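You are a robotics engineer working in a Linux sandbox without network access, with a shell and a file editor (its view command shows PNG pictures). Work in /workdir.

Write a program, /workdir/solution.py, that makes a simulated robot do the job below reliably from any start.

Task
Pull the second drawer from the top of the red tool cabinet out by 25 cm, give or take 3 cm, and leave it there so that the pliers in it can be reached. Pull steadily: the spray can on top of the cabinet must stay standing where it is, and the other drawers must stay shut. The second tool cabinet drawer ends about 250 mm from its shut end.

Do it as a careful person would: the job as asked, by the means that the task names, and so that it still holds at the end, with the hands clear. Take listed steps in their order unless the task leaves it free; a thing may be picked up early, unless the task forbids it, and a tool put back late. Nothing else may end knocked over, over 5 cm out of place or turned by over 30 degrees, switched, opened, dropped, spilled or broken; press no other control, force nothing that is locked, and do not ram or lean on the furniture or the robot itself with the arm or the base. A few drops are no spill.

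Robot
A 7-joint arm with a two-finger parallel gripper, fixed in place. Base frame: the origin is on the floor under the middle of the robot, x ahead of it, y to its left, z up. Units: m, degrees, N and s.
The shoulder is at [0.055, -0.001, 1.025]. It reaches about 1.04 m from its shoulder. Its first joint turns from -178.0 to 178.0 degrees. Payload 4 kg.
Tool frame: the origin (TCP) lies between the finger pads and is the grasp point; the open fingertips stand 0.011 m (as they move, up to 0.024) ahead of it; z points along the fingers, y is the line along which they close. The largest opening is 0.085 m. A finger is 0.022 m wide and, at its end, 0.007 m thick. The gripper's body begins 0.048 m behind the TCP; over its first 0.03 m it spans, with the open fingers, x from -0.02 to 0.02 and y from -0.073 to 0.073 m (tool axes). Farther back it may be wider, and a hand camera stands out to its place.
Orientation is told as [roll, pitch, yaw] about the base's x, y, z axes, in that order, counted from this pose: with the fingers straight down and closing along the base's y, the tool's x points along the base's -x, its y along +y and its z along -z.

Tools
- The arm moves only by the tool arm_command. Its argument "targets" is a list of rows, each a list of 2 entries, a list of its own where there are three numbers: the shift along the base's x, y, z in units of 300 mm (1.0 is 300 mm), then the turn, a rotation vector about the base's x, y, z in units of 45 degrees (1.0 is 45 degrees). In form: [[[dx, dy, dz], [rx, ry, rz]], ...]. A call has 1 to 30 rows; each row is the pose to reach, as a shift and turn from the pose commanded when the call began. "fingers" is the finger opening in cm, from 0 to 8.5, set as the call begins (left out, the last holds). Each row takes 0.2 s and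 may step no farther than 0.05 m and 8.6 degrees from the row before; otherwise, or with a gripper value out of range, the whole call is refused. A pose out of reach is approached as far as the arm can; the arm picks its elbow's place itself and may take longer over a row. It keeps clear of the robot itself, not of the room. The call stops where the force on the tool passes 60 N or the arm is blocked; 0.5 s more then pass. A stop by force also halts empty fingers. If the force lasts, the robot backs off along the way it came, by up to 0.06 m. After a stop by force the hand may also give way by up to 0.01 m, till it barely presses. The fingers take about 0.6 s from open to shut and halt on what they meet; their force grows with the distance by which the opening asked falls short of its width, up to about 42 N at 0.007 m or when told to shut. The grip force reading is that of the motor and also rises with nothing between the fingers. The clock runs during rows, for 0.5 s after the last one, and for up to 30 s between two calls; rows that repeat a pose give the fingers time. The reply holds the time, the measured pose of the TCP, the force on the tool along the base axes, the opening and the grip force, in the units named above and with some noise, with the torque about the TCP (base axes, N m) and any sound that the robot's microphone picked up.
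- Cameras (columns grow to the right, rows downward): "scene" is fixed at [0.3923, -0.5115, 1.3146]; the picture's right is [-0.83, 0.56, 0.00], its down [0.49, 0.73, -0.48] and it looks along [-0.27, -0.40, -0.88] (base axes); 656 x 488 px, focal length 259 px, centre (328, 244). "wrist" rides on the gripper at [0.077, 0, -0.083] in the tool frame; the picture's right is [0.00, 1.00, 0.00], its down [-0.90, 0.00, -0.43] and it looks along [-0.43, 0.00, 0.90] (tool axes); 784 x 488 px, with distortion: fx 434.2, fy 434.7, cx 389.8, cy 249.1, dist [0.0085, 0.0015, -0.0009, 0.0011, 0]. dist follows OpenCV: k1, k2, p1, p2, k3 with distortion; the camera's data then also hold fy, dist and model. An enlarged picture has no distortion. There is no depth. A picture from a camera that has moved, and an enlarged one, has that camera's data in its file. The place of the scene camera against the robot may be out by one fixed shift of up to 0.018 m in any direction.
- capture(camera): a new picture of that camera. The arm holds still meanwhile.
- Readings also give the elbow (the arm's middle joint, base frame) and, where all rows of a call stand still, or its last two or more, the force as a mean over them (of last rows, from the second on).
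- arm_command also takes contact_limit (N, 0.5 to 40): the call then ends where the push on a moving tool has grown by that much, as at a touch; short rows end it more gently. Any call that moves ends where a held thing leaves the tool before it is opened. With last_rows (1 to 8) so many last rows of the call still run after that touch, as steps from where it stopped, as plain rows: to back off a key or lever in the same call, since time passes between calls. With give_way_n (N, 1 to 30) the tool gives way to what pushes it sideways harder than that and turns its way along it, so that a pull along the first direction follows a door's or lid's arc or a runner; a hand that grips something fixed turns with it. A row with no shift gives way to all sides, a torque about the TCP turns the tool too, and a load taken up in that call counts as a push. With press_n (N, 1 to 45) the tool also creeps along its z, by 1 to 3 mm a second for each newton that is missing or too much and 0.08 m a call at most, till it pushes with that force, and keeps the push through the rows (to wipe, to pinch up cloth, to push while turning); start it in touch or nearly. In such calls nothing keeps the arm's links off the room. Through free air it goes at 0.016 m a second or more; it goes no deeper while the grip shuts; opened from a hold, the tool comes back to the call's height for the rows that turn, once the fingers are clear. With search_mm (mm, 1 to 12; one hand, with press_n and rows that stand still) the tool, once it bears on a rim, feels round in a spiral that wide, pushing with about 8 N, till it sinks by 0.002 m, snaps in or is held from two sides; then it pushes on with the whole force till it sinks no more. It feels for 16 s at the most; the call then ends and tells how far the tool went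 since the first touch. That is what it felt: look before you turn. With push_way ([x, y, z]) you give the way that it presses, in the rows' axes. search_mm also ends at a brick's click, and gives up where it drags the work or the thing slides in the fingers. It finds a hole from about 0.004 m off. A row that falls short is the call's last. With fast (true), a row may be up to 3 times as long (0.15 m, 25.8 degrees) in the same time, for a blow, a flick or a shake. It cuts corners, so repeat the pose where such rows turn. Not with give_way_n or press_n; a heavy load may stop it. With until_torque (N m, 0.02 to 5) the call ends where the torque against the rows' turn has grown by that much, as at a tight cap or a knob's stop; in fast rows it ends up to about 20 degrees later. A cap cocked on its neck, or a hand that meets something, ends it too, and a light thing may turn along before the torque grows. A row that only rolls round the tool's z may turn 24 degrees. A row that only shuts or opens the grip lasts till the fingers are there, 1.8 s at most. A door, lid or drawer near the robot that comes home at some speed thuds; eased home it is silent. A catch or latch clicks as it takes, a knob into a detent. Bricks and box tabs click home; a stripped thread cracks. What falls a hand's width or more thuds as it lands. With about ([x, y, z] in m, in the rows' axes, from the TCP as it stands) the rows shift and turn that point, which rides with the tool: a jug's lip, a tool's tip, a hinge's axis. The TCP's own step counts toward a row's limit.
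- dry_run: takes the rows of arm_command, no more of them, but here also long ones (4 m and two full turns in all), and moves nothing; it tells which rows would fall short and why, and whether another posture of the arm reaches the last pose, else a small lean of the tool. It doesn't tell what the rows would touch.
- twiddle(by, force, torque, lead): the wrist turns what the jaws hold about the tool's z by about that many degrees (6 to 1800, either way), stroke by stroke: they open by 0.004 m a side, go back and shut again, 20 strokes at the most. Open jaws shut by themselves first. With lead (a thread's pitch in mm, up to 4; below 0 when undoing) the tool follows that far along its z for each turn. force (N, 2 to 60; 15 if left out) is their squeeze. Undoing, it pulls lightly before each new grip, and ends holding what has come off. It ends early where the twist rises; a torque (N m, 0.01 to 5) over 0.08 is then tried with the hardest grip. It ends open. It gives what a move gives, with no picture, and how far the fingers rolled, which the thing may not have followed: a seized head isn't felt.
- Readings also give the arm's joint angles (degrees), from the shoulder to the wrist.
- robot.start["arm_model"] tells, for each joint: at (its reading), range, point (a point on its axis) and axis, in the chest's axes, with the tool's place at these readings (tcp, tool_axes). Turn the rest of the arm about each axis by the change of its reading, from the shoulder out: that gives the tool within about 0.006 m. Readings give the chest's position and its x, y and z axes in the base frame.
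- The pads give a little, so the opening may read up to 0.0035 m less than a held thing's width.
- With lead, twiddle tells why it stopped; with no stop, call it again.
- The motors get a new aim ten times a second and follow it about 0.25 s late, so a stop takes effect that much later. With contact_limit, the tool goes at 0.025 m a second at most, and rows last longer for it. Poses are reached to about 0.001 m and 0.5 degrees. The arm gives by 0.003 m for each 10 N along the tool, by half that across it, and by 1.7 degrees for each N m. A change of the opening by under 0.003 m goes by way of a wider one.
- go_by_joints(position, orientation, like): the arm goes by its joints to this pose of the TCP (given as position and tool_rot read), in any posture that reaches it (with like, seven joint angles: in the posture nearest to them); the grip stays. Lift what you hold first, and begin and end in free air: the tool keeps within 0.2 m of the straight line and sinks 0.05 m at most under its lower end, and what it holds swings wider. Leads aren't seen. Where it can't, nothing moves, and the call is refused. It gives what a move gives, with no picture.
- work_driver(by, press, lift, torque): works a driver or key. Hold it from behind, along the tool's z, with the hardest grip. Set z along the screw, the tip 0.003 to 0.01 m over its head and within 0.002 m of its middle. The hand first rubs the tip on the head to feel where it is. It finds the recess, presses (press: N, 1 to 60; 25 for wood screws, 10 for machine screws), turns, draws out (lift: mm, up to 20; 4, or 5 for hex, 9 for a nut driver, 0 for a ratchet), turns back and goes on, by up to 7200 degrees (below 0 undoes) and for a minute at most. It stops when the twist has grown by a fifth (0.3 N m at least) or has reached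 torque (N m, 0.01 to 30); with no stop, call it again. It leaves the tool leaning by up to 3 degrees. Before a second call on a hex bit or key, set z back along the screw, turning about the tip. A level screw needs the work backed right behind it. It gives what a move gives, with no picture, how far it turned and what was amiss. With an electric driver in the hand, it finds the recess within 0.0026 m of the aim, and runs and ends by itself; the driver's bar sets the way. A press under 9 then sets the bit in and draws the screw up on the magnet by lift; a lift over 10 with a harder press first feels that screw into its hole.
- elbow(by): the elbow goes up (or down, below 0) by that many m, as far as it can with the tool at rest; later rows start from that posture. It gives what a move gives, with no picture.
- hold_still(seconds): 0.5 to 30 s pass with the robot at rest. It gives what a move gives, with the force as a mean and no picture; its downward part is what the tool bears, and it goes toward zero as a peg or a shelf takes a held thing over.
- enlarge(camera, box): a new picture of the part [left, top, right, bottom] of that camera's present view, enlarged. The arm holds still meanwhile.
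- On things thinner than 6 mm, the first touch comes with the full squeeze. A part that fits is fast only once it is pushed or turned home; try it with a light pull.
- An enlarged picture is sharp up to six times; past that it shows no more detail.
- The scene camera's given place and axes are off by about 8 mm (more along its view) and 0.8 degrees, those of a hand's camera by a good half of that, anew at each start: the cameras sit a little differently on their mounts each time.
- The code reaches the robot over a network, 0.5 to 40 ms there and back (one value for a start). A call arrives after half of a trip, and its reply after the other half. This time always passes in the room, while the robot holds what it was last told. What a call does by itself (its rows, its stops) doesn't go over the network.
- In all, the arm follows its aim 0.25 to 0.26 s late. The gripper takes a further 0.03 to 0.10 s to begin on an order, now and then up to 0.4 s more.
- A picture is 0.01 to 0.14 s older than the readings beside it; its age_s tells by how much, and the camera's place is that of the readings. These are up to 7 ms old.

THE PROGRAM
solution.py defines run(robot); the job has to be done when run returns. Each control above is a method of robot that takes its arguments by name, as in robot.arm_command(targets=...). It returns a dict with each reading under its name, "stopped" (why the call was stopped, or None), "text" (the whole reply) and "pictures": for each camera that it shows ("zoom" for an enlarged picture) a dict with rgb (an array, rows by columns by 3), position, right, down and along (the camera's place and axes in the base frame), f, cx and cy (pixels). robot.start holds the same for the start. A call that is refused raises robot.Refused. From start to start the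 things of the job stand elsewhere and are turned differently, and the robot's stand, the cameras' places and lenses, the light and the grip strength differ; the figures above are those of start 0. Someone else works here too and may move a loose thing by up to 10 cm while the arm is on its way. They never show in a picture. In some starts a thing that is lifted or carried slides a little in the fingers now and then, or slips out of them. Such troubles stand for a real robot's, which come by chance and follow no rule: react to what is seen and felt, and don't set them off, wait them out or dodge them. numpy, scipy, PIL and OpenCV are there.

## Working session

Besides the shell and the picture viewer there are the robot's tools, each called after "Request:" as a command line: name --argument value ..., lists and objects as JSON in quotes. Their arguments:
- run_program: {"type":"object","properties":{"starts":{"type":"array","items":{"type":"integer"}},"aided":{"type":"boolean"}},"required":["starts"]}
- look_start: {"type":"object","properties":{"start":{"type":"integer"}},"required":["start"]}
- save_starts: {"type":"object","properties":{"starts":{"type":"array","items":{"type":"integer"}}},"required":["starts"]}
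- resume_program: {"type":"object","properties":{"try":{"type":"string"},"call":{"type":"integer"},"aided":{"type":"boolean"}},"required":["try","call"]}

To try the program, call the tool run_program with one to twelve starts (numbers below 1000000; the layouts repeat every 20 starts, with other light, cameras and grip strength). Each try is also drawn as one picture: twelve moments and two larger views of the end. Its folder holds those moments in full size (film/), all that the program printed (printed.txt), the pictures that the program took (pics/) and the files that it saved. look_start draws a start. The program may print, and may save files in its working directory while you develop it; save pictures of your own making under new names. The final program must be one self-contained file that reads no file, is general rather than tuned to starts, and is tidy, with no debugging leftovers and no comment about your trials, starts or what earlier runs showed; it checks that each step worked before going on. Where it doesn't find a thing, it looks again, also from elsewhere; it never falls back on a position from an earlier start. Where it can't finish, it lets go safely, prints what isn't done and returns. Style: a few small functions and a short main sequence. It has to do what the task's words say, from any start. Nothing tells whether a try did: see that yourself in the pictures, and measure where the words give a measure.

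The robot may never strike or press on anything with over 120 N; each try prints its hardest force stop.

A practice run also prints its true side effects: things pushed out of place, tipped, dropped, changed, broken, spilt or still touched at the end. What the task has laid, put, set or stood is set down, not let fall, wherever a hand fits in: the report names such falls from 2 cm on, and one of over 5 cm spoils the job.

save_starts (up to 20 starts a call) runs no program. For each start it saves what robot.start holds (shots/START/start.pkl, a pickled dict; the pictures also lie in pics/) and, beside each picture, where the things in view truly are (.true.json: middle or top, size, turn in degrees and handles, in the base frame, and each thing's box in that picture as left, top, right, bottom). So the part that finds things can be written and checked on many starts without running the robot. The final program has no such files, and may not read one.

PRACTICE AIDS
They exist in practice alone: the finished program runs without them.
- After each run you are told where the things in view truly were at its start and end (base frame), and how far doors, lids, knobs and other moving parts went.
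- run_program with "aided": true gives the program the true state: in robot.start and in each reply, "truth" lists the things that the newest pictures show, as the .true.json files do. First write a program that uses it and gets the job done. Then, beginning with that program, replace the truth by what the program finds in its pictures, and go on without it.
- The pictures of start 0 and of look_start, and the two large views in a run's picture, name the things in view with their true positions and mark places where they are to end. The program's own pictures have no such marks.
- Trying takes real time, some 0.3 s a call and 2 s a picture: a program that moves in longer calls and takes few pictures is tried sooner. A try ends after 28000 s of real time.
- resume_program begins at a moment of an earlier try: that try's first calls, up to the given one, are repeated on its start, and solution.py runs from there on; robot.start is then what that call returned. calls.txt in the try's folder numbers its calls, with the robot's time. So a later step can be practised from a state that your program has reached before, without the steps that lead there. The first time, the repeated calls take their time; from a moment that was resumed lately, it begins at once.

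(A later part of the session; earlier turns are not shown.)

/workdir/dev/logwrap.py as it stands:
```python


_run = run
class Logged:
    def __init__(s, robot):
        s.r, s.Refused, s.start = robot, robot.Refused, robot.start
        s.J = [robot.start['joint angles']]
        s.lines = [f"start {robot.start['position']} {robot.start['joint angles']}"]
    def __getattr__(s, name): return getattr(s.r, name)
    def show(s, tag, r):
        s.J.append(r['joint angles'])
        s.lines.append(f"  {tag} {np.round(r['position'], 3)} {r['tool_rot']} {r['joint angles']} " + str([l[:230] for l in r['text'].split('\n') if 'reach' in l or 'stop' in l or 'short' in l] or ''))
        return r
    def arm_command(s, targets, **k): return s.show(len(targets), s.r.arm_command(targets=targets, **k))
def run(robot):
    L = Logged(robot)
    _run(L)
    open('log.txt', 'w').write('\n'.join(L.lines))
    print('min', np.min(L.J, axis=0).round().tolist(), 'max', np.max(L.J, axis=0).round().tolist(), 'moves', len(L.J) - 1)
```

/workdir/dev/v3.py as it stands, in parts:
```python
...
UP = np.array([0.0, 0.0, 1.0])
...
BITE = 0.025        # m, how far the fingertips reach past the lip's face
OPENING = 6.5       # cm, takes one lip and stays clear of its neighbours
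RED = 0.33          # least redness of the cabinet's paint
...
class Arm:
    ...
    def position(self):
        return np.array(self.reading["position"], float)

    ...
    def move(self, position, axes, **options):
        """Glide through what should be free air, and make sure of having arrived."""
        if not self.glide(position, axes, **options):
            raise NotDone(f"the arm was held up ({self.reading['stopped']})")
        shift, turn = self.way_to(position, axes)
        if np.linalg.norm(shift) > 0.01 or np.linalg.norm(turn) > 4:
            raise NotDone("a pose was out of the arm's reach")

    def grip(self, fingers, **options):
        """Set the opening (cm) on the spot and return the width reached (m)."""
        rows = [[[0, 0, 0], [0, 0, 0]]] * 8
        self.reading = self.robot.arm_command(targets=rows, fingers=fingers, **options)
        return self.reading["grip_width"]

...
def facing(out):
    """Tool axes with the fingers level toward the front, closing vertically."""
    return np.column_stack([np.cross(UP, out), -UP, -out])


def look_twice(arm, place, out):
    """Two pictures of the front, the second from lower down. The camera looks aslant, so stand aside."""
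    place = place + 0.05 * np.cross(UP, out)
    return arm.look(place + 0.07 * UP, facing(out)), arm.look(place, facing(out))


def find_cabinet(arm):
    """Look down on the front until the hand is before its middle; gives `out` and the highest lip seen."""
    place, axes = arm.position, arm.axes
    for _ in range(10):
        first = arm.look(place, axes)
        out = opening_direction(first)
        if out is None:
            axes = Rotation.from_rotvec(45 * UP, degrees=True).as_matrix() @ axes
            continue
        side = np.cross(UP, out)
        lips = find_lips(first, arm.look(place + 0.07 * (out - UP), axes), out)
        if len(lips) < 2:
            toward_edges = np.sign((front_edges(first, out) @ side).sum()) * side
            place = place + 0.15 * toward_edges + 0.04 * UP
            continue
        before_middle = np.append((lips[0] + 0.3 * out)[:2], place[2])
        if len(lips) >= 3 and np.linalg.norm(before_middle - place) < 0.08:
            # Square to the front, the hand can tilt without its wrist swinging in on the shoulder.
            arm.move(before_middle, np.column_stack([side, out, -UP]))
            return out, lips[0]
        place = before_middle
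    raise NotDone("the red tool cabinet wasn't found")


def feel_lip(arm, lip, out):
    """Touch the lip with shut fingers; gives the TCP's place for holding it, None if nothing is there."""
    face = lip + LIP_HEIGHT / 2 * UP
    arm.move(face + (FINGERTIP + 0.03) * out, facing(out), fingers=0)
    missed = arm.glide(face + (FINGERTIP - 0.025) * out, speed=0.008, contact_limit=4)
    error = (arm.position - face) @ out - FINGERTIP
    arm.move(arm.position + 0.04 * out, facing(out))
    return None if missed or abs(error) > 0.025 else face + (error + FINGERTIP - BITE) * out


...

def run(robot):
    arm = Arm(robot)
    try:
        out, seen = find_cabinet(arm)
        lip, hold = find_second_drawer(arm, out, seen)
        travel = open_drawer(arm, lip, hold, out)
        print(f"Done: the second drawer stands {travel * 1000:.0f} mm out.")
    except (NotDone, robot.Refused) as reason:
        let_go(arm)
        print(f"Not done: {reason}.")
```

View /workdir/runs/016_start1001/film.png

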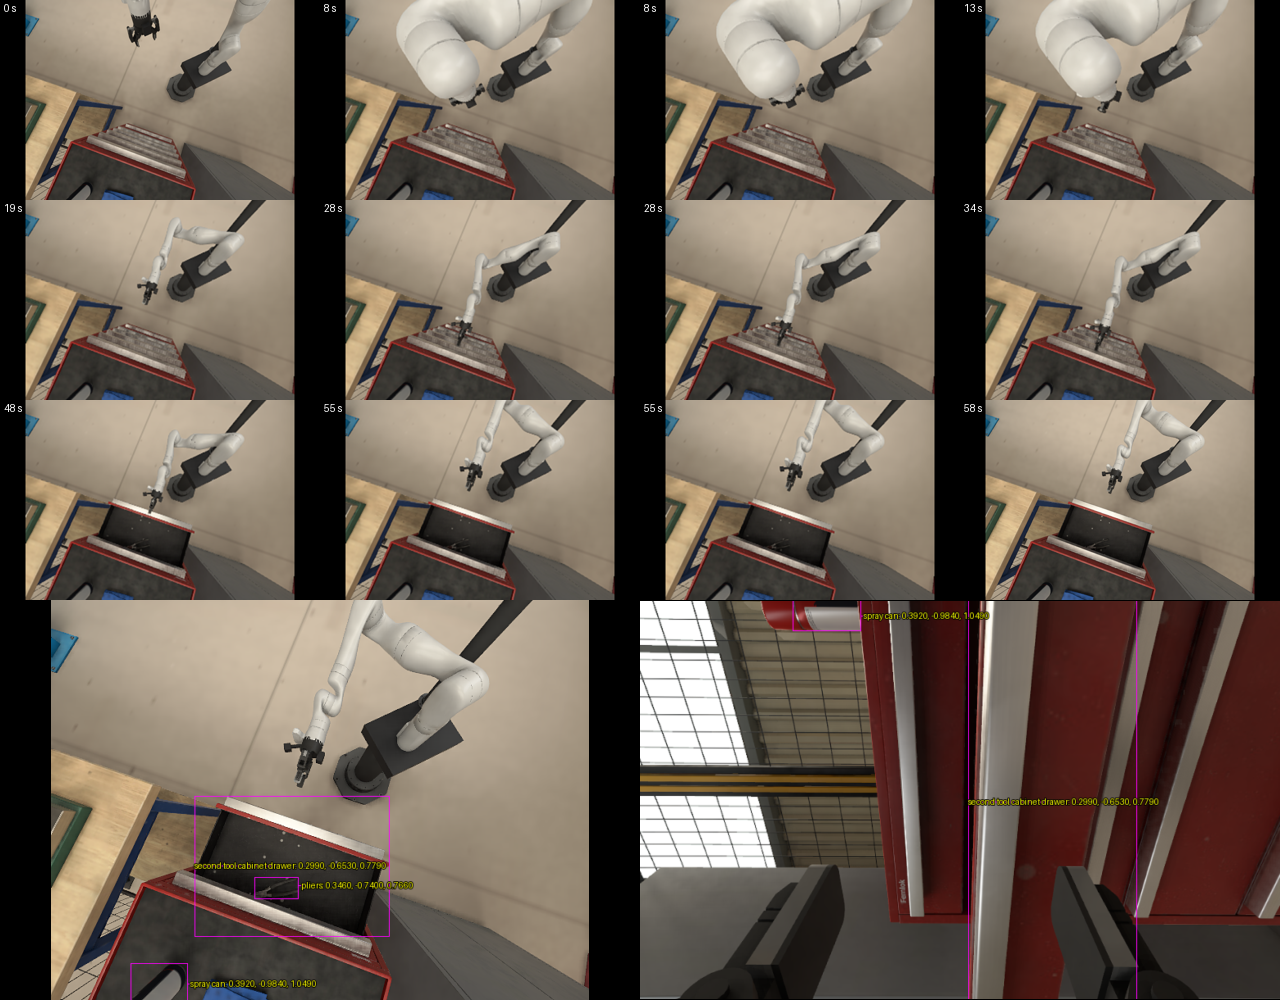

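```bash
cd /workdir && python3 - <<'E'
p='dev/v3.py'; s=open(p).read()
def rep(a,b):
    global s
    assert s.count(a)==1,a
    s=s.replace(a,b)
rep('''            # Square to the front, the hand can tilt without its wrist swinging in on the shoulder.
            arm.move(before_middle, np.column_stack([side, out, -UP]))
''','')
rep('''def feel_lip(''','''def face_front(arm, out, seen):
    """Square the hand to the front, then tilt it level. With the elbow up, the joints keep clear of their ends."""
    side = np.cross(UP, out)
    place = np.append((seen + 0.28 * out + ASIDE * side)[:2], arm.position[2])
    for axes in (np.column_stack([side, out, -UP]), facing(out)):
        arm.move(place, axes)
        arm.raise_elbow()


def feel_lip(''')
rep('''    def grip(self''','''    def raise_elbow(self):
        self.reading = self.robot.elbow(by=0.5)

    def grip(self''')
rep('''    """Two pictures of the front, the second from lower down. The camera looks aslant, so stand aside."""
    place = place + 0.05 * np.cross(UP, out)''','''    """Two pictures of the front, the second from lower down."""
    place = place + ASIDE * np.cross(UP, out)''')
rep('''OPENING = 6.5 ''','''ASIDE = 0.05        # m, sidestep for a view of the front, as the camera looks aslant
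OPENING = 6.5 ''')
rep('''        lip, hold = find_second''','''        face_front(arm, out, seen)
        lip, hold = find_second''')
open(p,'w').write(s)
p='dev/logwrap.py'; s=open(p).read()
rep('''def run(robot):''','''    def elbow(s, **k):
        r = s.r.elbow(**k); s.lines.append(r['text'].split('\\n')[0][:300] + str(r['stopped']))
        return s.show('ELBOW', r)
def run(robot):''')
open(p,'w').write(s)
E
cat dev/v3.py dev/logwrap.py > solution.py; python3 -c "import solution"
```

```text
(no output)
```

Request:
run_program --starts '[1001,1030,1079,57915]' --aided true

```text
start 1001: the program ran to its end; ended at 18 s after 16 calls; force stops 0; side effects: none; picture: runs/017_start1001/film.png
truly, at the start (base frame, m): second tool cabinet drawer middle [0.475, -0.828, 0.779], slid to 0.0 (shut 0.0, open 0.375); spray can middle [0.392, -0.984, 1.049], turned -63.0 degrees
truly, at the end (base frame, m): second tool cabinet drawer middle [0.475, -0.828, 0.779], slid to 0.0 (shut 0.0, open 0.375); spray can middle [0.392, -0.984, 1.049], turned -63.0 degrees
truly, parts that move: second tool cabinet drawer slides from 0 (shut) to 375 (open) mm: 0 at the start, 0 to 0 on the way, 0 at the end
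Not done: 0.5 is not a number from -0.4 to 0.4.
min [-124.0, 19.0, -15.0, 58.0, -2.0, 66.0, -100.0] max [-84.0, 38.0, 4.0, 95.0, 9.0, 87.0, -52.0] moves 7

start 1030: the program ran to its end; ended at 19 s after 16 calls; force stops 0; side effects: none; picture: runs/017_start1030/film.png
truly, at the start (base frame, m): second tool cabinet drawer middle [0.404, -0.899, 0.779], slid to 0.0 (shut 0.0, open 0.375); spray can middle [0.275, -0.995, 1.049], turned -67.0 degrees
truly, at the end (base frame, m): second tool cabinet drawer middle [0.404, -0.899, 0.779], slid to 0.0 (shut 0.0, open 0.375); spray can middle [0.275, -0.995, 1.049], turned -67.0 degrees
truly, parts that move: second tool cabinet drawer slides from 0 (shut) to 375 (open) mm: 0 at the start, 0 to 0 on the way, 0 at the end; top tool cabinet drawer slides from 0 (shut) to 375 (open) mm: 0 at the start, 0 to 0 on the way, 0 at the end
Not done: 0.5 is not a number from -0.4 to 0.4.
min [-125.0, 26.0, -12.0, 46.0, -1.0, 61.0, -92.0] max [-88.0, 48.0, 2.0, 91.0, 9.0, 88.0, -49.0] moves 7

start 1079: the program ran to its end; ended at 23 s after 22 calls; force stops 0; side effects: none; picture: runs/017_start1079/film.png
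truly, at the start (base frame, m): second tool cabinet drawer middle [0.333, -0.828, 0.779], slid to 0.0 (shut 0.0, open 0.375); spray can middle [0.108, -0.927, 1.049], turned -176.0 degrees
truly, at the end (base frame, m): second tool cabinet drawer middle [0.333, -0.828, 0.779], slid to 0.0 (shut 0.0, open 0.375); spray can middle [0.108, -0.927, 1.049], turned -176.0 degrees; lid middle [0.108, -0.927, 1.133], turned -176.0 degrees
truly, parts that move: second tool cabinet drawer slides from 0 (shut) to 375 (open) mm: 0 at the start, 0 to 0 on the way, 0 at the end
Not done: 0.5 is not a number from -0.4 to 0.4.
min [-98.0, 14.0, 2.0, 68.0, -7.0, 50.0, -128.0] max [-51.0, 39.0, 14.0, 117.0, -1.0, 76.0, -35.0] moves 9

start 57915: the program ran to its end; ended at 23 s after 22 calls; force stops 0; side effects: none; picture: runs/017_start57915/film.png
truly, at the start (base frame, m): second tool cabinet drawer middle [0.404, -0.758, 0.779], slid to 0.0 (shut 0.0, open 0.375); spray can middle [0.205, -0.982, 1.049], turned -17.0 degrees
truly, at the end (base frame, m): second tool cabinet drawer middle [0.404, -0.758, 0.779], slid to 0.0 (shut 0.0, open 0.375); spray can middle [0.205, -0.982, 1.049], turned -17.0 degrees
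truly, parts that move: second tool cabinet drawer slides from 0 (shut) to 375 (open) mm: 0 at the start, 0 to 0 on the way, 0 at the end
Not done: 0.5 is not a number from -0.4 to 0.4.
min [-66.0, -2.0, 38.0, 74.0, -20.0, 64.0, -138.0] max [-1.0, 30.0, 58.0, 117.0, 1.0, 86.0, -26.0] moves 9
```

```bash
cd /workdir && sed -i 's/elbow(by=0.5)/elbow(by=0.4)/' dev/v3.py && cat dev/v3.py dev/logwrap.py > solution.py
```

```text
(no output)
```

Request:
run_program --starts '[1001,1030,1079,57915]' --aided true

```text
start 1001: the program ran to its end; ended at 66 s after 37 calls; force stops 0; side effects: none; picture: runs/018_start1001/film.png
truly, at the start (base frame, m): second tool cabinet drawer middle [0.475, -0.828, 0.779], slid to 0.0 (shut 0.0, open 0.375); spray can middle [0.392, -0.984, 1.049], turned -63.0 degrees
truly, at the end (base frame, m): second tool cabinet drawer middle [0.3, -0.654, 0.779], slid to 0.2467 (shut 0.0, open 0.375); spray can middle [0.392, -0.984, 1.049], turned -63.0 degrees; pliers middle [0.347, -0.741, 0.766], turned -102.0 degrees
truly, parts that move: second tool cabinet drawer slides from 0 (shut) to 375 (open) mm: 0 at the start, 0 to 246.7 on the way, 246.7 at the end; top tool cabinet drawer slides from 0 (shut) to 375 (open) mm: 0 at the start, 0 to 0 on the way, 0 at the end; third tool cabinet drawer slides from 0 (shut) to 375 (open) mm: 0 at the start, 0 to 0 on the way, 0 at the end; fourth tool cabinet drawer slides from 0 (shut) to 375 (open) mm: 0 at the start, 0 to 0 on the way, 0 at the end; fifth tool cabinet drawer slides from 0 (shut) to 375 (open) mm: 0 at the start, 0 to 0 on the way, 0 at the end
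Done: the second drawer stands 246 mm out.
min [-163.0, 19.0, -87.0, 67.0, -14.0, -49.0, -100.0] max [-84.0, 99.0, 4.0, 121.0, 103.0, 83.0, 24.0] moves 21

start 1030: the program ran to its end; ended at 65 s after 37 calls; force stops 0; side effects: none; picture: runs/018_start1030/film.png
truly, at the start (base frame, m): second tool cabinet drawer middle [0.404, -0.899, 0.779], slid to 0.0 (shut 0.0, open 0.375); spray can middle [0.275, -0.995, 1.049], turned -67.0 degrees
truly, at the end (base frame, m): second tool cabinet drawer middle [0.23, -0.725, 0.779], slid to 0.2462 (shut 0.0, open 0.375); spray can middle [0.275, -0.995, 1.049], turned -67.0 degrees; pliers middle [0.277, -0.812, 0.766], turned -102.0 degrees
truly, parts that move: second tool cabinet drawer slides from 0 (shut) to 375 (open) mm: 0 at the start, 0 to 246.2 on the way, 246.2 at the end; top tool cabinet drawer slides from 0 (shut) to 375 (open) mm: 0 at the start, 0 to 0 on the way, 0 at the end; third tool cabinet drawer slides from 0 (shut) to 375 (open) mm: 0 at the start, 0 to 0 on the way, 0 at the end; fourth tool cabinet drawer slides from 0 (shut) to 375 (open) mm: 0 at the start, 0 to 0 on the way, 0 at the end; fifth tool cabinet drawer slides from 0 (shut) to 375 (open) mm: 0 at the start, 0 to 0 on the way, 0 at the end
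Done: the second drawer stands 241 mm out.
min [-159.0, 26.0, -83.0, 54.0, -120.0, 12.0, -92.0] max [-88.0, 100.0, 2.0, 107.0, 9.0, 87.0, 92.0] moves 21

start 1079: the program ran to its end; ended at 67 s after 43 calls; force stops 0; side effects: none; picture: runs/018_start1079/film.png
truly, at the start (base frame, m): second tool cabinet drawer middle [0.333, -0.828, 0.779], slid to 0.0 (shut 0.0, open 0.375); spray can middle [0.108, -0.927, 1.049], turned -176.0 degrees
truly, at the end (base frame, m): second tool cabinet drawer middle [0.158, -0.653, 0.779], slid to 0.2477 (shut 0.0, open 0.375); spray can middle [0.108, -0.927, 1.049], turned -176.0 degrees; pliers middle [0.205, -0.74, 0.766], turned -102.0 degrees
truly, parts that move: second tool cabinet drawer slides from 0 (shut) to 375 (open) mm: 0 at the start, 0 to 247.7 on the way, 247.7 at the end; top tool cabinet drawer slides from 0 (shut) to 375 (open) mm: 0 at the start, 0 to 0 on the way, 0 at the end; third tool cabinet drawer slides from 0 (shut) to 375 (open) mm: 0 at the start, 0 to 0 on the way, 0 at the end; fourth tool cabinet drawer slides from 0 (shut) to 375 (open) mm: 0 at the start, 0 to 0 on the way, 0 at the end; fifth tool cabinet drawer slides from 0 (shut) to 375 (open) mm: 0 at the start, 0 to 0 on the way, 0 at the end
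Done: the second drawer stands 249 mm out.
min [-167.0, 14.0, -56.0, 74.0, -113.0, 40.0, -128.0] max [-51.0, 83.0, 14.0, 117.0, -1.0, 90.0, 93.0] moves 23

start 57915: the program ran to its end; ended at 64 s after 43 calls; force stops 0; side effects: none; picture: runs/018_start57915/film.png
truly, at the start (base frame, m): second tool cabinet drawer middle [0.404, -0.758, 0.779], slid to 0.0 (shut 0.0, open 0.375); spray can middle [0.205, -0.982, 1.049], turned -17.0 degrees
truly, at the end (base frame, m): second tool cabinet drawer middle [0.229, -0.583, 0.779], slid to 0.2469 (shut 0.0, open 0.375); spray can middle [0.205, -0.982, 1.049], turned -17.0 degrees; pliers middle [0.276, -0.67, 0.766], turned -102.0 degrees
truly, parts that move: second tool cabinet drawer slides from 0 (shut) to 375 (open) mm: 0 at the start, 0 to 246.9 on the way, 246.9 at the end; top tool cabinet drawer slides from 0 (shut) to 375 (open) mm: 0 at the start, 0 to 0 on the way, 0 at the end; third tool cabinet drawer slides from 0 (shut) to 375 (open) mm: 0 at the start, 0 to 0 on the way, 0 at the end; fourth tool cabinet drawer slides from 0 (shut) to 375 (open) mm: 0 at the start, 0 to 0 on the way, 0 at the end; fifth tool cabinet drawer slides from 0 (shut) to 375 (open) mm: 0 at the start, 0 to 0 on the way, 0 at the end
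Done: the second drawer stands 250 mm out.
min [-136.0, -2.0, -15.0, 75.0, -128.0, 64.0, -138.0] max [-1.0, 78.0, 57.0, 124.0, 2.0, 100.0, 111.0] moves 23
```

```bash
cd /workdir && for r in 1001 1030 1079 57915; do echo $r; cut -c1-250 runs/018_start$r/log.txt; echo; done
```

```text
1001
start [-0.1469, -0.3948, 1.0504] [-117.0, 19.1, 1.2, 82.4, -0.4, 78.5, -61.8]
  3 [-0.147 -0.395  1.05 ] [0.0, 0.0, 0.0] [-117.0, 19.0, 1.2, 82.4, -0.4, 78.5, -61.8] 
  4 [-0.196 -0.344  0.981] [0.0, -0.1, 0.0] [-123.9, 19.8, 4.2, 94.6, -1.7, 65.6, -51.5] 
  13 [ 0.132 -0.505  1.05 ] [0.0, 0.1, 0.0] [-84.5, 28.3, -4.3, 68.4, 2.1, 83.4, -99.5] 
  4 [ 0.082 -0.453  0.979] [-0.1, -0.1, 0.0] [-90.8, 23.1, -4.9, 90.1, 2.0, 66.8, -94.5] 
  9 [ 0.113 -0.552  0.98 ] [0.1, -0.1, 45.0] [-92.0, 37.5, -14.2, 66.7, 8.8, 77.0, -56.4] 
t: 14.4None
  ELBOW [ 0.113 -0.552  0.98 ] [0.1, 0.0, 44.9] [-92.0, 37.4, -14.2, 66.8, 8.8, 76.9, -56.5] ['out of reach, approached as far as the arm can: row 1']
  19 [ 0.113 -0.552  0.979] [-90.1, 0.3, 44.8] [-161.4, 99.2, -86.6, 119.3, -14.0, -3.6, 24.0] 
t: 23.8None
  ELBOW [ 0.113 -0.552  0.979] [-90.0, 0.3, 44.8] [-153.1, 70.5, -56.0, 119.5, 80.2, -38.8, -83.8] ['out of reach, approached as far as the arm can: row 1']
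  5 [ 0.112 -0.553  0.847] [-90.4, -0.3, 44.7] [-149.9, 87.3, -45.5, 112.3, 87.9, -43.8, -76.0] 
  3 [ 0.114 -0.552  0.78 ] [-89.8, -0.1, 45.2] [-148.5, 94.6, -41.5, 105.8, 93.8, -45.6, -76.5] 
  8 [ 0.301 -0.67   0.825] [-90.0, -0.1, 45.0] [-121.4, 95.0, -55.7, 95.6, 61.2, -40.1, -58.7] 
  30 [ 0.332 -0.703  0.824] [-90.0, 0.0, 45.0] [-115.9, 95.6, -57.4, 88.3, 60.7, -38.0, -61.2] ["stopped in row 24: the force on the tool changed by as much as was asked; the commanded pose now lies on the row's line, as far along as the tool got"]
  3 [ 0.305 -0.674  0.825] [-89.9, 0.0, 45.0] [-120.6, 95.0, -55.7, 94.7, 60.9, -40.1, -58.9] 
  3 [ 0.315 -0.685  0.825] [-90.0, 0.0, 44.9] [-118.8, 95.2, -56.3, 92.5, 60.5, -39.5, -59.5] 
  17 [ 0.35  -0.719  0.825] [-90.0, 0.0, 44.9] [-113.0, 95.8, -58.1, 84.5, 60.2, -37.0, -62.4] 
  8 [ 0.35  -0.719  0.823] [-90.9, 0.0, 44.6] [-112.9, 96.9, -58.1, 84.1, 61.1, -38.2, -62.3] 
  30 [ 0.175 -0.544  0.823] [-91.5, 0.0, 44.9] [-144.0, 94.1, -45.8, 114.7, 77.9, -45.7, -60.1] 
  8 [ 0.175 -0.544  0.823] [-91.3, 0.3, 44.8] [-143.9, 94.0, -45.8, 114.7, 77.6, -45.6, -59.7] 
  6 [ 0.131 -0.499  0.822] [-91.8, 0.2, 44.8] [-152.2, 92.6, -41.0, 118.5, 87.2, -47.2, -64.2] 
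  5 [ 0.043 -0.483  0.924] [-89.6, -0.1, 44.8] [-162.7, 72.0, -43.2, 121.3, 98.7, -48.5, -90.3] 
  3 [ 0.043 -0.482  0.852] [-90.1, 0.0, 44.8] [-161.4, 82.3, -38.5, 116.4, 102.6, -49.2, -85.1] 

1030
start [-0.1695, -0.4273, 1.0069] [-118.3, 25.8, 0.1, 80.3, -0.1, 73.9, -61.6]
  3 [-0.169 -0.427  1.007] [0.0, 0.0, 0.0] [-118.3, 25.8, 0.1, 80.3, -0.1, 73.9, -61.6] 
  4 [-0.219 -0.379  0.936] [0.0, -0.1, 0.0] [-125.2, 27.7, 2.1, 91.3, -1.2, 61.1, -52.4] 
  13 [ 0.081 -0.569  1.006] [0.1, 0.0, 0.0] [-88.2, 37.8, -0.6, 59.8, 0.4, 82.4, -92.3] 
  4 [ 0.034 -0.521  0.938] [0.0, -0.1, 0.0] [-93.9, 33.8, -1.6, 80.2, 0.9, 66.1, -87.8] 
  9 [ 0.061 -0.618  0.938] [0.1, 0.1, 45.0] [-94.6, 48.1, -11.5, 53.6, 8.9, 79.1, -49.8] 
t: 14.7None
  ELBOW [ 0.061 -0.618  0.939] [0.1, 0.2, 44.9] [-94.6, 48.0, -11.4, 53.7, 8.8, 79.0, -49.9] ['out of reach, approached as far as the arm can: row 1']
  19 [ 0.061 -0.618  0.937] [-90.1, -0.3, 45.0] [-159.1, 100.2, -82.8, 101.9, -12.1, 12.1, 23.8] 
t: 23.8None
  ELBOW [ 0.061 -0.618  0.937] [-90.1, -0.3, 45.0] [-127.4, 60.9, -13.0, 103.1, -100.5, 75.4, 75.9] ['out of reach, approached as far as the arm can: row 1']
  4 [ 0.062 -0.617  0.846] [-90.3, 0.1, 45.0] [-126.3, 73.2, -11.2, 97.8, -100.3, 78.1, 83.1] 
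  3 [ 0.061 -0.619  0.774] [-90.3, 0.0, 44.6] [-125.5, 82.7, -9.9, 91.3, -100.3, 79.4, 85.8] 
  8 [ 0.249 -0.737  0.826] [-90.0, 0.1, 44.7] [-105.4, 79.5, -20.6, 82.6, -119.2, 63.3, 84.8] 
  30 [ 0.275 -0.76   0.824] [-89.9, 0.1, 44.7] [-102.5, 81.1, -21.8, 77.1, -120.1, 60.0, 83.0] ["stopped in row 21: the force on the tool changed by as much as was asked; the commanded pose now lies on the row's line, as far along as the tool got"]
  3 [ 0.247 -0.733  0.825] [-89.8, 0.1, 45.0] [-105.9, 79.4, -20.6, 83.2, -118.6, 63.4, 84.9] 
  3 [ 0.257 -0.743  0.825] [-90.2, -0.2, 45.0] [-104.6, 80.2, -21.0, 80.8, -119.0, 62.6, 83.8] 
  17 [ 0.29  -0.779  0.825] [-90.2, -0.2, 45.0] [-100.1, 82.2, -21.5, 72.3, -120.2, 58.3, 79.9] 
  8 [ 0.29  -0.778  0.823] [-90.7, 0.0, 45.0] [-100.1, 82.8, -21.6, 72.0, -120.2, 59.0, 80.4] 
  30 [ 0.116 -0.604  0.822] [-91.1, 0.0, 45.6] [-121.4, 76.6, -11.4, 101.8, -105.6, 80.0, 91.2] 
  8 [ 0.117 -0.605  0.822] [-91.2, -0.1, 45.6] [-121.4, 76.7, -11.4, 101.7, -105.6, 80.0, 91.0] 
  6 [ 0.07  -0.561  0.821] [-91.0, -0.1, 45.4] [-127.1, 76.1, -7.3, 105.1, -99.4, 84.2, 92.1] 
  5 [-0.01  -0.545  0.924] [-90.1, 0.3, 44.6] [-134.3, 60.8, -3.9, 107.0, -92.3, 86.1, 78.3] 
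  3 [-0.008 -0.547  0.853] [-90.0, 0.0, 44.7] [-133.6, 70.6, -3.2, 102.5, -92.4, 86.6, 83.3] 

1079
start [0.3413, -0.3533, 0.9919] [-50.6, 22.1, 1.6, 89.1, -0.6, 68.9, -127.8]
  3 [ 0.341 -0.353  0.992] [0.0, 0.0, 0.0] [-50.6, 22.1, 1.6, 89.1, -0.6, 68.9, -127.8] 
  4 [ 0.292 -0.304  0.922] [0.0, 0.0, 0.0] [-51.0, 18.5, 2.4, 109.2, -1.0, 52.3, -126.2] 
  8 [ 0.108 -0.389  0.993] [0.1, -0.1, -0.1] [-75.9, 14.4, 9.2, 100.1, -2.6, 65.8, -94.2] 
  4 [ 0.058 -0.34   0.92 ] [0.0, -0.1, -0.1] [-80.9, 13.7, 11.8, 117.0, -3.7, 49.7, -85.3] 
  7 [-0.005 -0.502  0.993] [0.1, 0.0, 0.0] [-89.4, 29.2, 13.4, 77.8, -6.8, 73.8, -77.0] 
  4 [-0.057 -0.453  0.921] [-0.1, -0.1, 0.0] [-95.1, 28.5, 14.3, 93.6, -8.0, 58.8, -68.1] 
  9 [-0.025 -0.545  0.921] [-0.1, -0.1, 44.7] [-97.6, 38.5, 2.6, 74.5, -1.9, 67.0, -34.9] 
t: 19.5None
  ELBOW [-0.026 -0.546  0.921] [-0.1, 0.0, 44.6] [-97.7, 38.6, 2.7, 74.3, -1.9, 67.1, -34.9] ['out of reach, approached as far as the arm can: row 1']
  18 [-0.023 -0.546  0.922] [-90.1, 0.4, 45.0] [-167.0, 81.2, -56.4, 103.5, -56.6, 40.1, 62.3] 
t: 26.0None
  ELBOW [-0.023 -0.546  0.922] [-90.0, 0.4, 45.0] [-141.3, 62.5, -12.6, 104.4, -86.9, 79.3, 76.4] ['out of reach, approached as far as the arm can: row 1']
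  3 [-0.024 -0.546  0.84 ] [-89.9, -0.1, 45.1] [-140.5, 73.5, -10.8, 99.1, -86.1, 80.0, 81.6] 
  3 [-0.024 -0.547  0.773] [-90.4, -0.2, 44.6] [-139.8, 82.8, -9.9, 92.8, -86.1, 80.9, 84.8] 
  8 [ 0.171 -0.67   0.818] [-89.7, 0.1, 45.0] [-118.8, 79.4, -23.1, 93.5, -109.2, 65.8, 90.4] 
  30 [ 0.198 -0.696  0.82 ] [-89.7, 0.0, 45.0] [-115.5, 80.2, -25.0, 89.4, -111.3, 62.8, 89.1] ["stopped in row 20: the force on the tool changed by as much as was asked; the commanded pose now lies on the row's line, as far along as the tool got"]
  3 [ 0.17  -0.669  0.821] [-90.2, 0.0, 44.8] [-119.2, 79.5, -23.4, 93.7, -109.0, 66.0, 90.6] 
  3 [ 0.179 -0.679  0.821] [-90.2, 0.0, 44.9] [-117.8, 79.8, -23.8, 92.1, -109.9, 65.2, 89.9] 
  17 [ 0.215 -0.714  0.821] [-90.2, 0.0, 44.9] [-112.8, 80.9, -25.1, 86.2, -113.1, 62.1, 88.0] 
  8 [ 0.215 -0.714  0.822] [-91.0, 0.0, 44.8] [-112.8, 81.2, -25.3, 86.1, -113.1, 62.8, 88.3] 
  30 [ 0.04  -0.538  0.822] [-91.3, 0.0, 44.7] [-135.6, 76.8, -11.6, 106.0, -92.8, 80.2, 93.0] 
  8 [ 0.04  -0.538  0.822] [-91.4, 0.0, 44.7] [-135.6, 76.9, -11.6, 106.0, -92.8, 80.2, 93.1] 
  6 [-0.004 -0.493  0.82 ] [-90.9, 0.1, 44.7] [-141.3, 76.2, -7.0, 107.0, -86.0, 83.9, 92.7] 
  5 [-0.088 -0.485  0.92 ] [-90.0, -0.3, 45.1] [-146.5, 62.0, -3.5, 103.0, -79.6, 89.6, 74.4] 
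  3 [-0.086 -0.483  0.85 ] [-89.8, -0.1, 45.1] [-146.7, 71.3, -3.6, 99.2, -78.9, 88.2, 80.0] 

57915
start [0.4637, -0.2473, 1.0684] [-8.1, 24.7, 38.0, 75.0, -14.9, 85.3, -135.4]
  3 [ 0.464 -0.247  1.068] [0.0, 0.0, 0.0] [-8.1, 24.7, 38.0, 75.0, -14.9, 85.3, -135.4] 
  4 [ 0.415 -0.199  0.998] [-0.1, 0.0, 0.0] [-0.8, 17.8, 38.0, 97.7, -11.7, 68.4, -138.2] 
  10 [ 0.18  -0.322  1.068] [0.0, -0.1, 0.0] [-23.7, 5.6, 51.4, 98.4, -4.5, 78.2, -104.0] 
  4 [ 0.131 -0.274  0.998] [0.0, -0.1, -0.1] [-23.9, -1.8, 51.4, 117.2, 1.5, 63.9, -105.4] 
  7 [ 0.064 -0.44   1.068] [0.1, 0.0, 0.0] [-52.7, 23.5, 56.5, 82.0, -19.5, 84.9, -71.3] 
  4 [ 0.014 -0.391  0.998] [0.0, -0.1, -0.1] [-54.3, 19.8, 57.4, 100.3, -17.8, 69.6, -63.5] 
  10 [ 0.045 -0.485  0.998] [0.1, 0.3, 45.5] [-65.9, 29.6, 42.0, 82.7, -19.8, 75.2, -25.3] 
t: 19.6None
  ELBOW [ 0.044 -0.485  0.998] [0.0, 0.3, 45.5] [-70.1, 28.1, 34.6, 82.6, -16.0, 74.1, -28.6] ['out of reach, approached as far as the arm can: row 1']
  19 [ 0.044 -0.484  0.999] [-89.7, 0.2, 45.7] [-129.0, 47.1, 3.6, 123.9, -93.2, 91.9, 81.0] 
t: 24.8None
  ELBOW [ 0.044 -0.484  0.999] [-89.7, 0.2, 45.7] [-129.0, 47.0, 3.6, 123.9, -93.2, 91.9, 81.0] ['out of reach, approached as far as the arm can: row 1']
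  3 [ 0.046 -0.483  0.931] [-90.3, 0.0, 45.7] [-129.5, 58.6, 2.8, 122.1, -93.3, 92.7, 90.6] 
  3 [ 0.044 -0.484  0.86 ] [-90.3, 0.0, 45.7] [-129.2, 69.7, 3.1, 117.2, -93.6, 93.6, 96.6] 
  9 [ 0.246 -0.612  0.825] [-90.2, 0.0, 45.8] [-104.9, 75.9, -12.9, 106.7, -123.4, 80.9, 98.7] 
  30 [ 0.264 -0.629  0.824] [-90.2, 0.0, 45.7] [-102.6, 76.1, -13.8, 103.7, -125.7, 78.9, 97.3] ["stopped in row 16: the force on the tool changed by as much as was asked; the commanded pose now lies on the row's line, as far along as the tool got"]
  3 [ 0.235 -0.602  0.825] [-90.0, 0.1, 45.6] [-105.7, 75.4, -11.6, 108.6, -122.5, 82.5, 99.2] 
  3 [ 0.247 -0.611  0.824] [-89.8, -0.4, 45.6] [-104.3, 75.6, -12.3, 107.0, -124.1, 81.2, 98.1] 
  17 [ 0.282 -0.648  0.824] [-89.8, -0.4, 45.6] [-100.6, 76.2, -14.9, 100.5, -127.7, 76.1, 95.5] 
  8 [ 0.282 -0.647  0.822] [-90.8, 0.0, 45.7] [-100.6, 77.1, -14.9, 100.0, -127.3, 77.2, 96.1] 
  30 [ 0.107 -0.473  0.822] [-91.3, 0.0, 45.5] [-121.8, 77.9, 3.0, 121.2, -100.1, 97.8, 108.2] 
  8 [ 0.107 -0.473  0.822] [-91.4, 0.1, 45.5] [-121.8, 78.0, 3.0, 121.2, -100.2, 97.9, 108.4] 
  6 [ 0.061 -0.431  0.824] [-91.3, 0.7, 45.2] [-131.2, 78.0, 5.5, 122.1, -90.0, 97.1, 110.7] 
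  5 [-0.016 -0.425  0.922] [-90.0, 0.1, 45.6] [-136.2, 60.3, 11.9, 120.8, -82.0, 100.2, 92.1] 
  3 [-0.014 -0.426  0.85 ] [-90.3, 0.1, 45.6] [-136.3, 71.6, 10.7, 115.8, -83.3, 99.7, 98.2] 
```

```bash
cd /workdir && python3 - <<'E'
p='dev/v3.py'; s=open(p).read()
def rep(a,b):
    global s
    assert s.count(a)==1,a
    s=s.replace(a,b)
a=s.index('def face_front'); b=s.index('def feel_lip')
s=s[:a]+'''def face_front(arm, out, seen):
    """Turn the hand to the front. With the elbow up, the joints then keep clear of their ends."""
    place = np.append((seen + 0.28 * out + ASIDE * np.cross(UP, out))[:2], arm.position[2])
    arm.move(place, arm.axes)
    arm.move(place, facing(out))
    arm.raise_elbow()


'''+s[b:]
rep("ASIDE = 0.05 ","ASIDE = 0.08 ")
open(p,'w').write(s)
E
cat dev/v3.py dev/logwrap.py > solution.py; python3 -c "import solution"
```

```text
(no output)
```

Request:
run_program --starts '[1001,1030,1079,57915,1035,1067,1059,1014]' --aided true

```text
start 1001: the program ran to its end; ended at 64 s after 36 calls; force stops 0; side effects: none; picture: runs/019_start1001/film.png
truly, at the start (base frame, m): second tool cabinet drawer middle [0.475, -0.828, 0.779], slid to 0.0 (shut 0.0, open 0.375); spray can middle [0.392, -0.984, 1.049], turned -63.0 degrees
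truly, at the end (base frame, m): second tool cabinet drawer middle [0.3, -0.653, 0.779], slid to 0.2471 (shut 0.0, open 0.375); spray can middle [0.392, -0.984, 1.049], turned -63.0 degrees; pliers middle [0.347, -0.741, 0.766], turned -102.0 degrees
truly, parts that move: second tool cabinet drawer slides from 0 (shut) to 375 (open) mm: 0 at the start, 0 to 247.1 on the way, 247.1 at the end; top tool cabinet drawer slides from 0 (shut) to 375 (open) mm: 0 at the start, 0 to 0 on the way, 0 at the end; third tool cabinet drawer slides from 0 (shut) to 375 (open) mm: 0 at the start, 0 to 0 on the way, 0 at the end; fourth tool cabinet drawer slides from 0 (shut) to 375 (open) mm: 0 at the start, 0 to 0 on the way, 0 at the end; fifth tool cabinet drawer slides from 0 (shut) to 375 (open) mm: 0 at the start, 0 to 0 on the way, 0 at the end
Done: the second drawer stands 249 mm out.
min [-162.0, 19.0, -87.0, 62.0, -120.0, 3.0, -100.0] max [-84.0, 98.0, 4.0, 119.0, 13.0, 83.0, 122.0] moves 20

start 1030: the program ran to its end; ended at 64 s after 36 calls; force stops 0; side effects: none; picture: runs/019_start1030/film.png
truly, at the start (base frame, m): second tool cabinet drawer middle [0.404, -0.899, 0.779], slid to 0.0 (shut 0.0, open 0.375); spray can middle [0.275, -0.995, 1.049], turned -67.0 degrees
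truly, at the end (base frame, m): second tool cabinet drawer middle [0.229, -0.724, 0.779], slid to 0.2476 (shut 0.0, open 0.375); spray can middle [0.275, -0.995, 1.049], turned -67.0 degrees; pliers middle [0.276, -0.811, 0.766], turned -102.0 degrees
truly, parts that move: second tool cabinet drawer slides from 0 (shut) to 375 (open) mm: 0 at the start, 0 to 247.6 on the way, 247.6 at the end; top tool cabinet drawer slides from 0 (shut) to 375 (open) mm: 0 at the start, 0 to 0 on the way, 0 at the end; third tool cabinet drawer slides from 0 (shut) to 375 (open) mm: 0 at the start, 0 to 0 on the way, 0 at the end; fourth tool cabinet drawer slides from 0 (shut) to 375 (open) mm: 0 at the start, 0 to 0 on the way, 0 at the end; fifth tool cabinet drawer slides from 0 (shut) to 375 (open) mm: 0 at the start, 0 to 0 on the way, 0 at the end
Done: the second drawer stands 245 mm out.
min [-158.0, 26.0, -86.0, 46.0, -118.0, 16.0, -92.0] max [-88.0, 102.0, 2.0, 107.0, 4.0, 83.0, 94.0] moves 20

start 1079: the program ran to its end; ended at 67 s after 42 calls; force stops 0; side effects: none; picture: runs/019_start1079/film.png
truly, at the start (base frame, m): second tool cabinet drawer middle [0.333, -0.828, 0.779], slid to 0.0 (shut 0.0, open 0.375); spray can middle [0.108, -0.927, 1.049], turned -176.0 degrees
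truly, at the end (base frame, m): second tool cabinet drawer middle [0.158, -0.653, 0.779], slid to 0.2478 (shut 0.0, open 0.375); spray can middle [0.108, -0.927, 1.049], turned -176.0 degrees; pliers middle [0.205, -0.74, 0.766], turned -102.0 degrees
truly, parts that move: second tool cabinet drawer slides from 0 (shut) to 375 (open) mm: 0 at the start, 0 to 247.8 on the way, 247.8 at the end; top tool cabinet drawer slides from 0 (shut) to 375 (open) mm: 0 at the start, 0 to 0 on the way, 0 at the end; third tool cabinet drawer slides from 0 (shut) to 375 (open) mm: 0 at the start, 0 to 0 on the way, 0 at the end; fourth tool cabinet drawer slides from 0 (shut) to 375 (open) mm: 0 at the start, 0 to 0 on the way, 0 at the end; fifth tool cabinet drawer slides from 0 (shut) to 375 (open) mm: 0 at the start, 0 to 0 on the way, 0 at the end
Done: the second drawer stands 251 mm out.
min [-168.0, 14.0, -64.0, 68.0, -117.0, 37.0, -128.0] max [-51.0, 87.0, 14.0, 117.0, -1.0, 95.0, 92.0] moves 22

start 57915: the program ran to its end; ended at 64 s after 42 calls; force stops 0; side effects: none; picture: runs/019_start57915/film.png
truly, at the start (base frame, m): second tool cabinet drawer middle [0.404, -0.758, 0.779], slid to 0.0 (shut 0.0, open 0.375); spray can middle [0.205, -0.982, 1.049], turned -17.0 degrees
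truly, at the end (base frame, m): second tool cabinet drawer middle [0.229, -0.583, 0.779], slid to 0.2465 (shut 0.0, open 0.375); spray can middle [0.205, -0.982, 1.049], turned -17.0 degrees; pliers middle [0.277, -0.67, 0.766], turned -102.0 degrees
truly, parts that move: second tool cabinet drawer slides from 0 (shut) to 375 (open) mm: 0 at the start, 0 to 246.5 on the way, 246.5 at the end; top tool cabinet drawer slides from 0 (shut) to 375 (open) mm: 0 at the start, 0 to 0 on the way, 0 at the end; third tool cabinet drawer slides from 0 (shut) to 375 (open) mm: 0 at the start, 0 to 0 on the way, 0 at the end; fourth tool cabinet drawer slides from 0 (shut) to 375 (open) mm: 0 at the start, 0 to 0 on the way, 0 at the end; fifth tool cabinet drawer slides from 0 (shut) to 375 (open) mm: 0 at the start, 0 to 0 on the way, 0 at the end
Done: the second drawer stands 246 mm out.
min [-136.0, -2.0, -11.0, 75.0, -130.0, 64.0, -138.0] max [-1.0, 78.0, 58.0, 122.0, 1.0, 102.0, 110.0] moves 22

start 1035: the program ran to its end; ended at 58 s after 36 calls; force stops 0; side effects: none; picture: runs/019_start1035/film.png
truly, at the start (base frame, m): second tool cabinet drawer middle [0.404, -0.758, 0.779], slid to 0.0 (shut 0.0, open 0.375); spray can middle [0.205, -0.982, 1.049], turned -17.0 degrees
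truly, at the end (base frame, m): second tool cabinet drawer middle [0.229, -0.582, 0.779], slid to 0.2477 (shut 0.0, open 0.375); spray can middle [0.205, -0.982, 1.049], turned -17.0 degrees; pliers middle [0.276, -0.67, 0.766], turned -102.0 degrees
truly, parts that move: second tool cabinet drawer slides from 0 (shut) to 375 (open) mm: 0 at the start, 0 to 247.7 on the way, 247.7 at the end; top tool cabinet drawer slides from 0 (shut) to 375 (open) mm: 0 at the start, 0 to 0 on the way, 0 at the end; third tool cabinet drawer slides from 0 (shut) to 375 (open) mm: 0 at the start, 0 to 0 on the way, 0 at the end; fourth tool cabinet drawer slides from 0 (shut) to 375 (open) mm: 0 at the start, 0 to 0 on the way, 0 at the end; fifth tool cabinet drawer slides from 0 (shut) to 375 (open) mm: 0 at the start, 0 to 0 on the way, 0 at the end
Done: the second drawer stands 246 mm out.
min [-144.0, 6.0, -25.0, 76.0, -125.0, 66.0, -124.0] max [-55.0, 80.0, 16.0, 124.0, -0.0, 93.0, 111.0] moves 20

start 1067: the program ran to its end; ended at 63 s after 36 calls; force stops 0; side effects: none; picture: runs/019_start1067/film.png
truly, at the start (base frame, m): second tool cabinet drawer middle [0.404, -0.828, 0.779], slid to 0.0 (shut 0.0, open 0.375); spray can middle [0.337, -0.988, 1.049], turned 89.0 degrees
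truly, at the end (base frame, m): second tool cabinet drawer middle [0.229, -0.653, 0.779], slid to 0.2472 (shut 0.0, open 0.375); spray can middle [0.337, -0.988, 1.049], turned 89.0 degrees; pliers middle [0.276, -0.741, 0.766], turned -102.0 degrees
truly, parts that move: second tool cabinet drawer slides from 0 (shut) to 375 (open) mm: 0 at the start, 0 to 247.2 on the way, 247.2 at the end; top tool cabinet drawer slides from 0 (shut) to 375 (open) mm: 0 at the start, 0 to 0 on the way, 0 at the end; third tool cabinet drawer slides from 0 (shut) to 375 (open) mm: 0 at the start, 0 to 0 on the way, 0 at the end; fourth tool cabinet drawer slides from 0 (shut) to 375 (open) mm: 0 at the start, 0 to 0 on the way, 0 at the end; fifth tool cabinet drawer slides from 0 (shut) to 375 (open) mm: 0 at the start, 0 to 0 on the way, 0 at the end
Done: the second drawer stands 248 mm out.
min [-166.0, 26.0, -80.0, 65.0, -123.0, 16.0, -85.0] max [-81.0, 97.0, 20.0, 114.0, -7.0, 92.0, 100.0] moves 20

start 1059: the program ran to its end; ended at 62 s after 36 calls; force stops 0; side effects: none; picture: runs/019_start1059/film.png
truly, at the start (base frame, m): second tool cabinet drawer middle [0.333, -0.828, 0.779], slid to 0.0 (shut 0.0, open 0.375); spray can middle [0.108, -0.927, 1.049], turned -176.0 degrees
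truly, at the end (base frame, m): second tool cabinet drawer middle [0.159, -0.654, 0.779], slid to 0.2465 (shut 0.0, open 0.375); spray can middle [0.108, -0.927, 1.049], turned -176.0 degrees; pliers middle [0.206, -0.741, 0.766], turned -102.0 degrees
truly, parts that move: second tool cabinet drawer slides from 0 (shut) to 375 (open) mm: 0 at the start, 0 to 246.5 on the way, 246.5 at the end; top tool cabinet drawer slides from 0 (shut) to 375 (open) mm: 0 at the start, 0 to 0 on the way, 0 at the end; third tool cabinet drawer slides from 0 (shut) to 375 (open) mm: 0 at the start, 0 to 0 on the way, 0 at the end; fourth tool cabinet drawer slides from 0 (shut) to 375 (open) mm: 0 at the start, 0 to 0 on the way, 0 at the end; fifth tool cabinet drawer slides from 0 (shut) to 375 (open) mm: 0 at the start, 0 to 0 on the way, 0 at the end
Done: the second drawer stands 250 mm out.
min [-170.0, 14.0, -75.0, 58.0, -119.0, 32.0, -85.0] max [-100.0, 84.0, 8.0, 106.0, 3.0, 99.0, 91.0] moves 20

start 1014: the program ran to its end; ended at 60 s after 36 calls; force stops 0; side effects: none; picture: runs/019_start1014/film.png
truly, at the start (base frame, m): second tool cabinet drawer middle [0.404, -0.828, 0.779], slid to 0.0 (shut 0.0, open 0.375); spray can middle [0.147, -0.957, 1.049], turned 66.0 degrees
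truly, at the end (base frame, m): second tool cabinet drawer middle [0.229, -0.653, 0.779], slid to 0.2478 (shut 0.0, open 0.375); spray can middle [0.147, -0.957, 1.049], turned 66.0 degrees; pliers middle [0.276, -0.74, 0.766], turned -102.0 degrees
truly, parts that move: second tool cabinet drawer slides from 0 (shut) to 375 (open) mm: 0 at the start, 0 to 247.8 on the way, 247.8 at the end; top tool cabinet drawer slides from 0 (shut) to 375 (open) mm: 0 at the start, 0 to 0 on the way, 0 at the end; third tool cabinet drawer slides from 0 (shut) to 375 (open) mm: 0 at the start, 0 to 0 on the way, 0 at the end; fourth tool cabinet drawer slides from 0 (shut) to 375 (open) mm: 0 at the start, 0 to 0 on the way, 0 at the end; fifth tool cabinet drawer slides from 0 (shut) to 375 (open) mm: 0 at the start, 0 to 0 on the way, 0 at the end
Done: the second drawer stands 248 mm out.
min [-154.0, -0.0, -45.0, 57.0, -123.0, 52.0, -107.0] max [-71.0, 81.0, 10.0, 116.0, 0.0, 89.0, 103.0] moves 20
```

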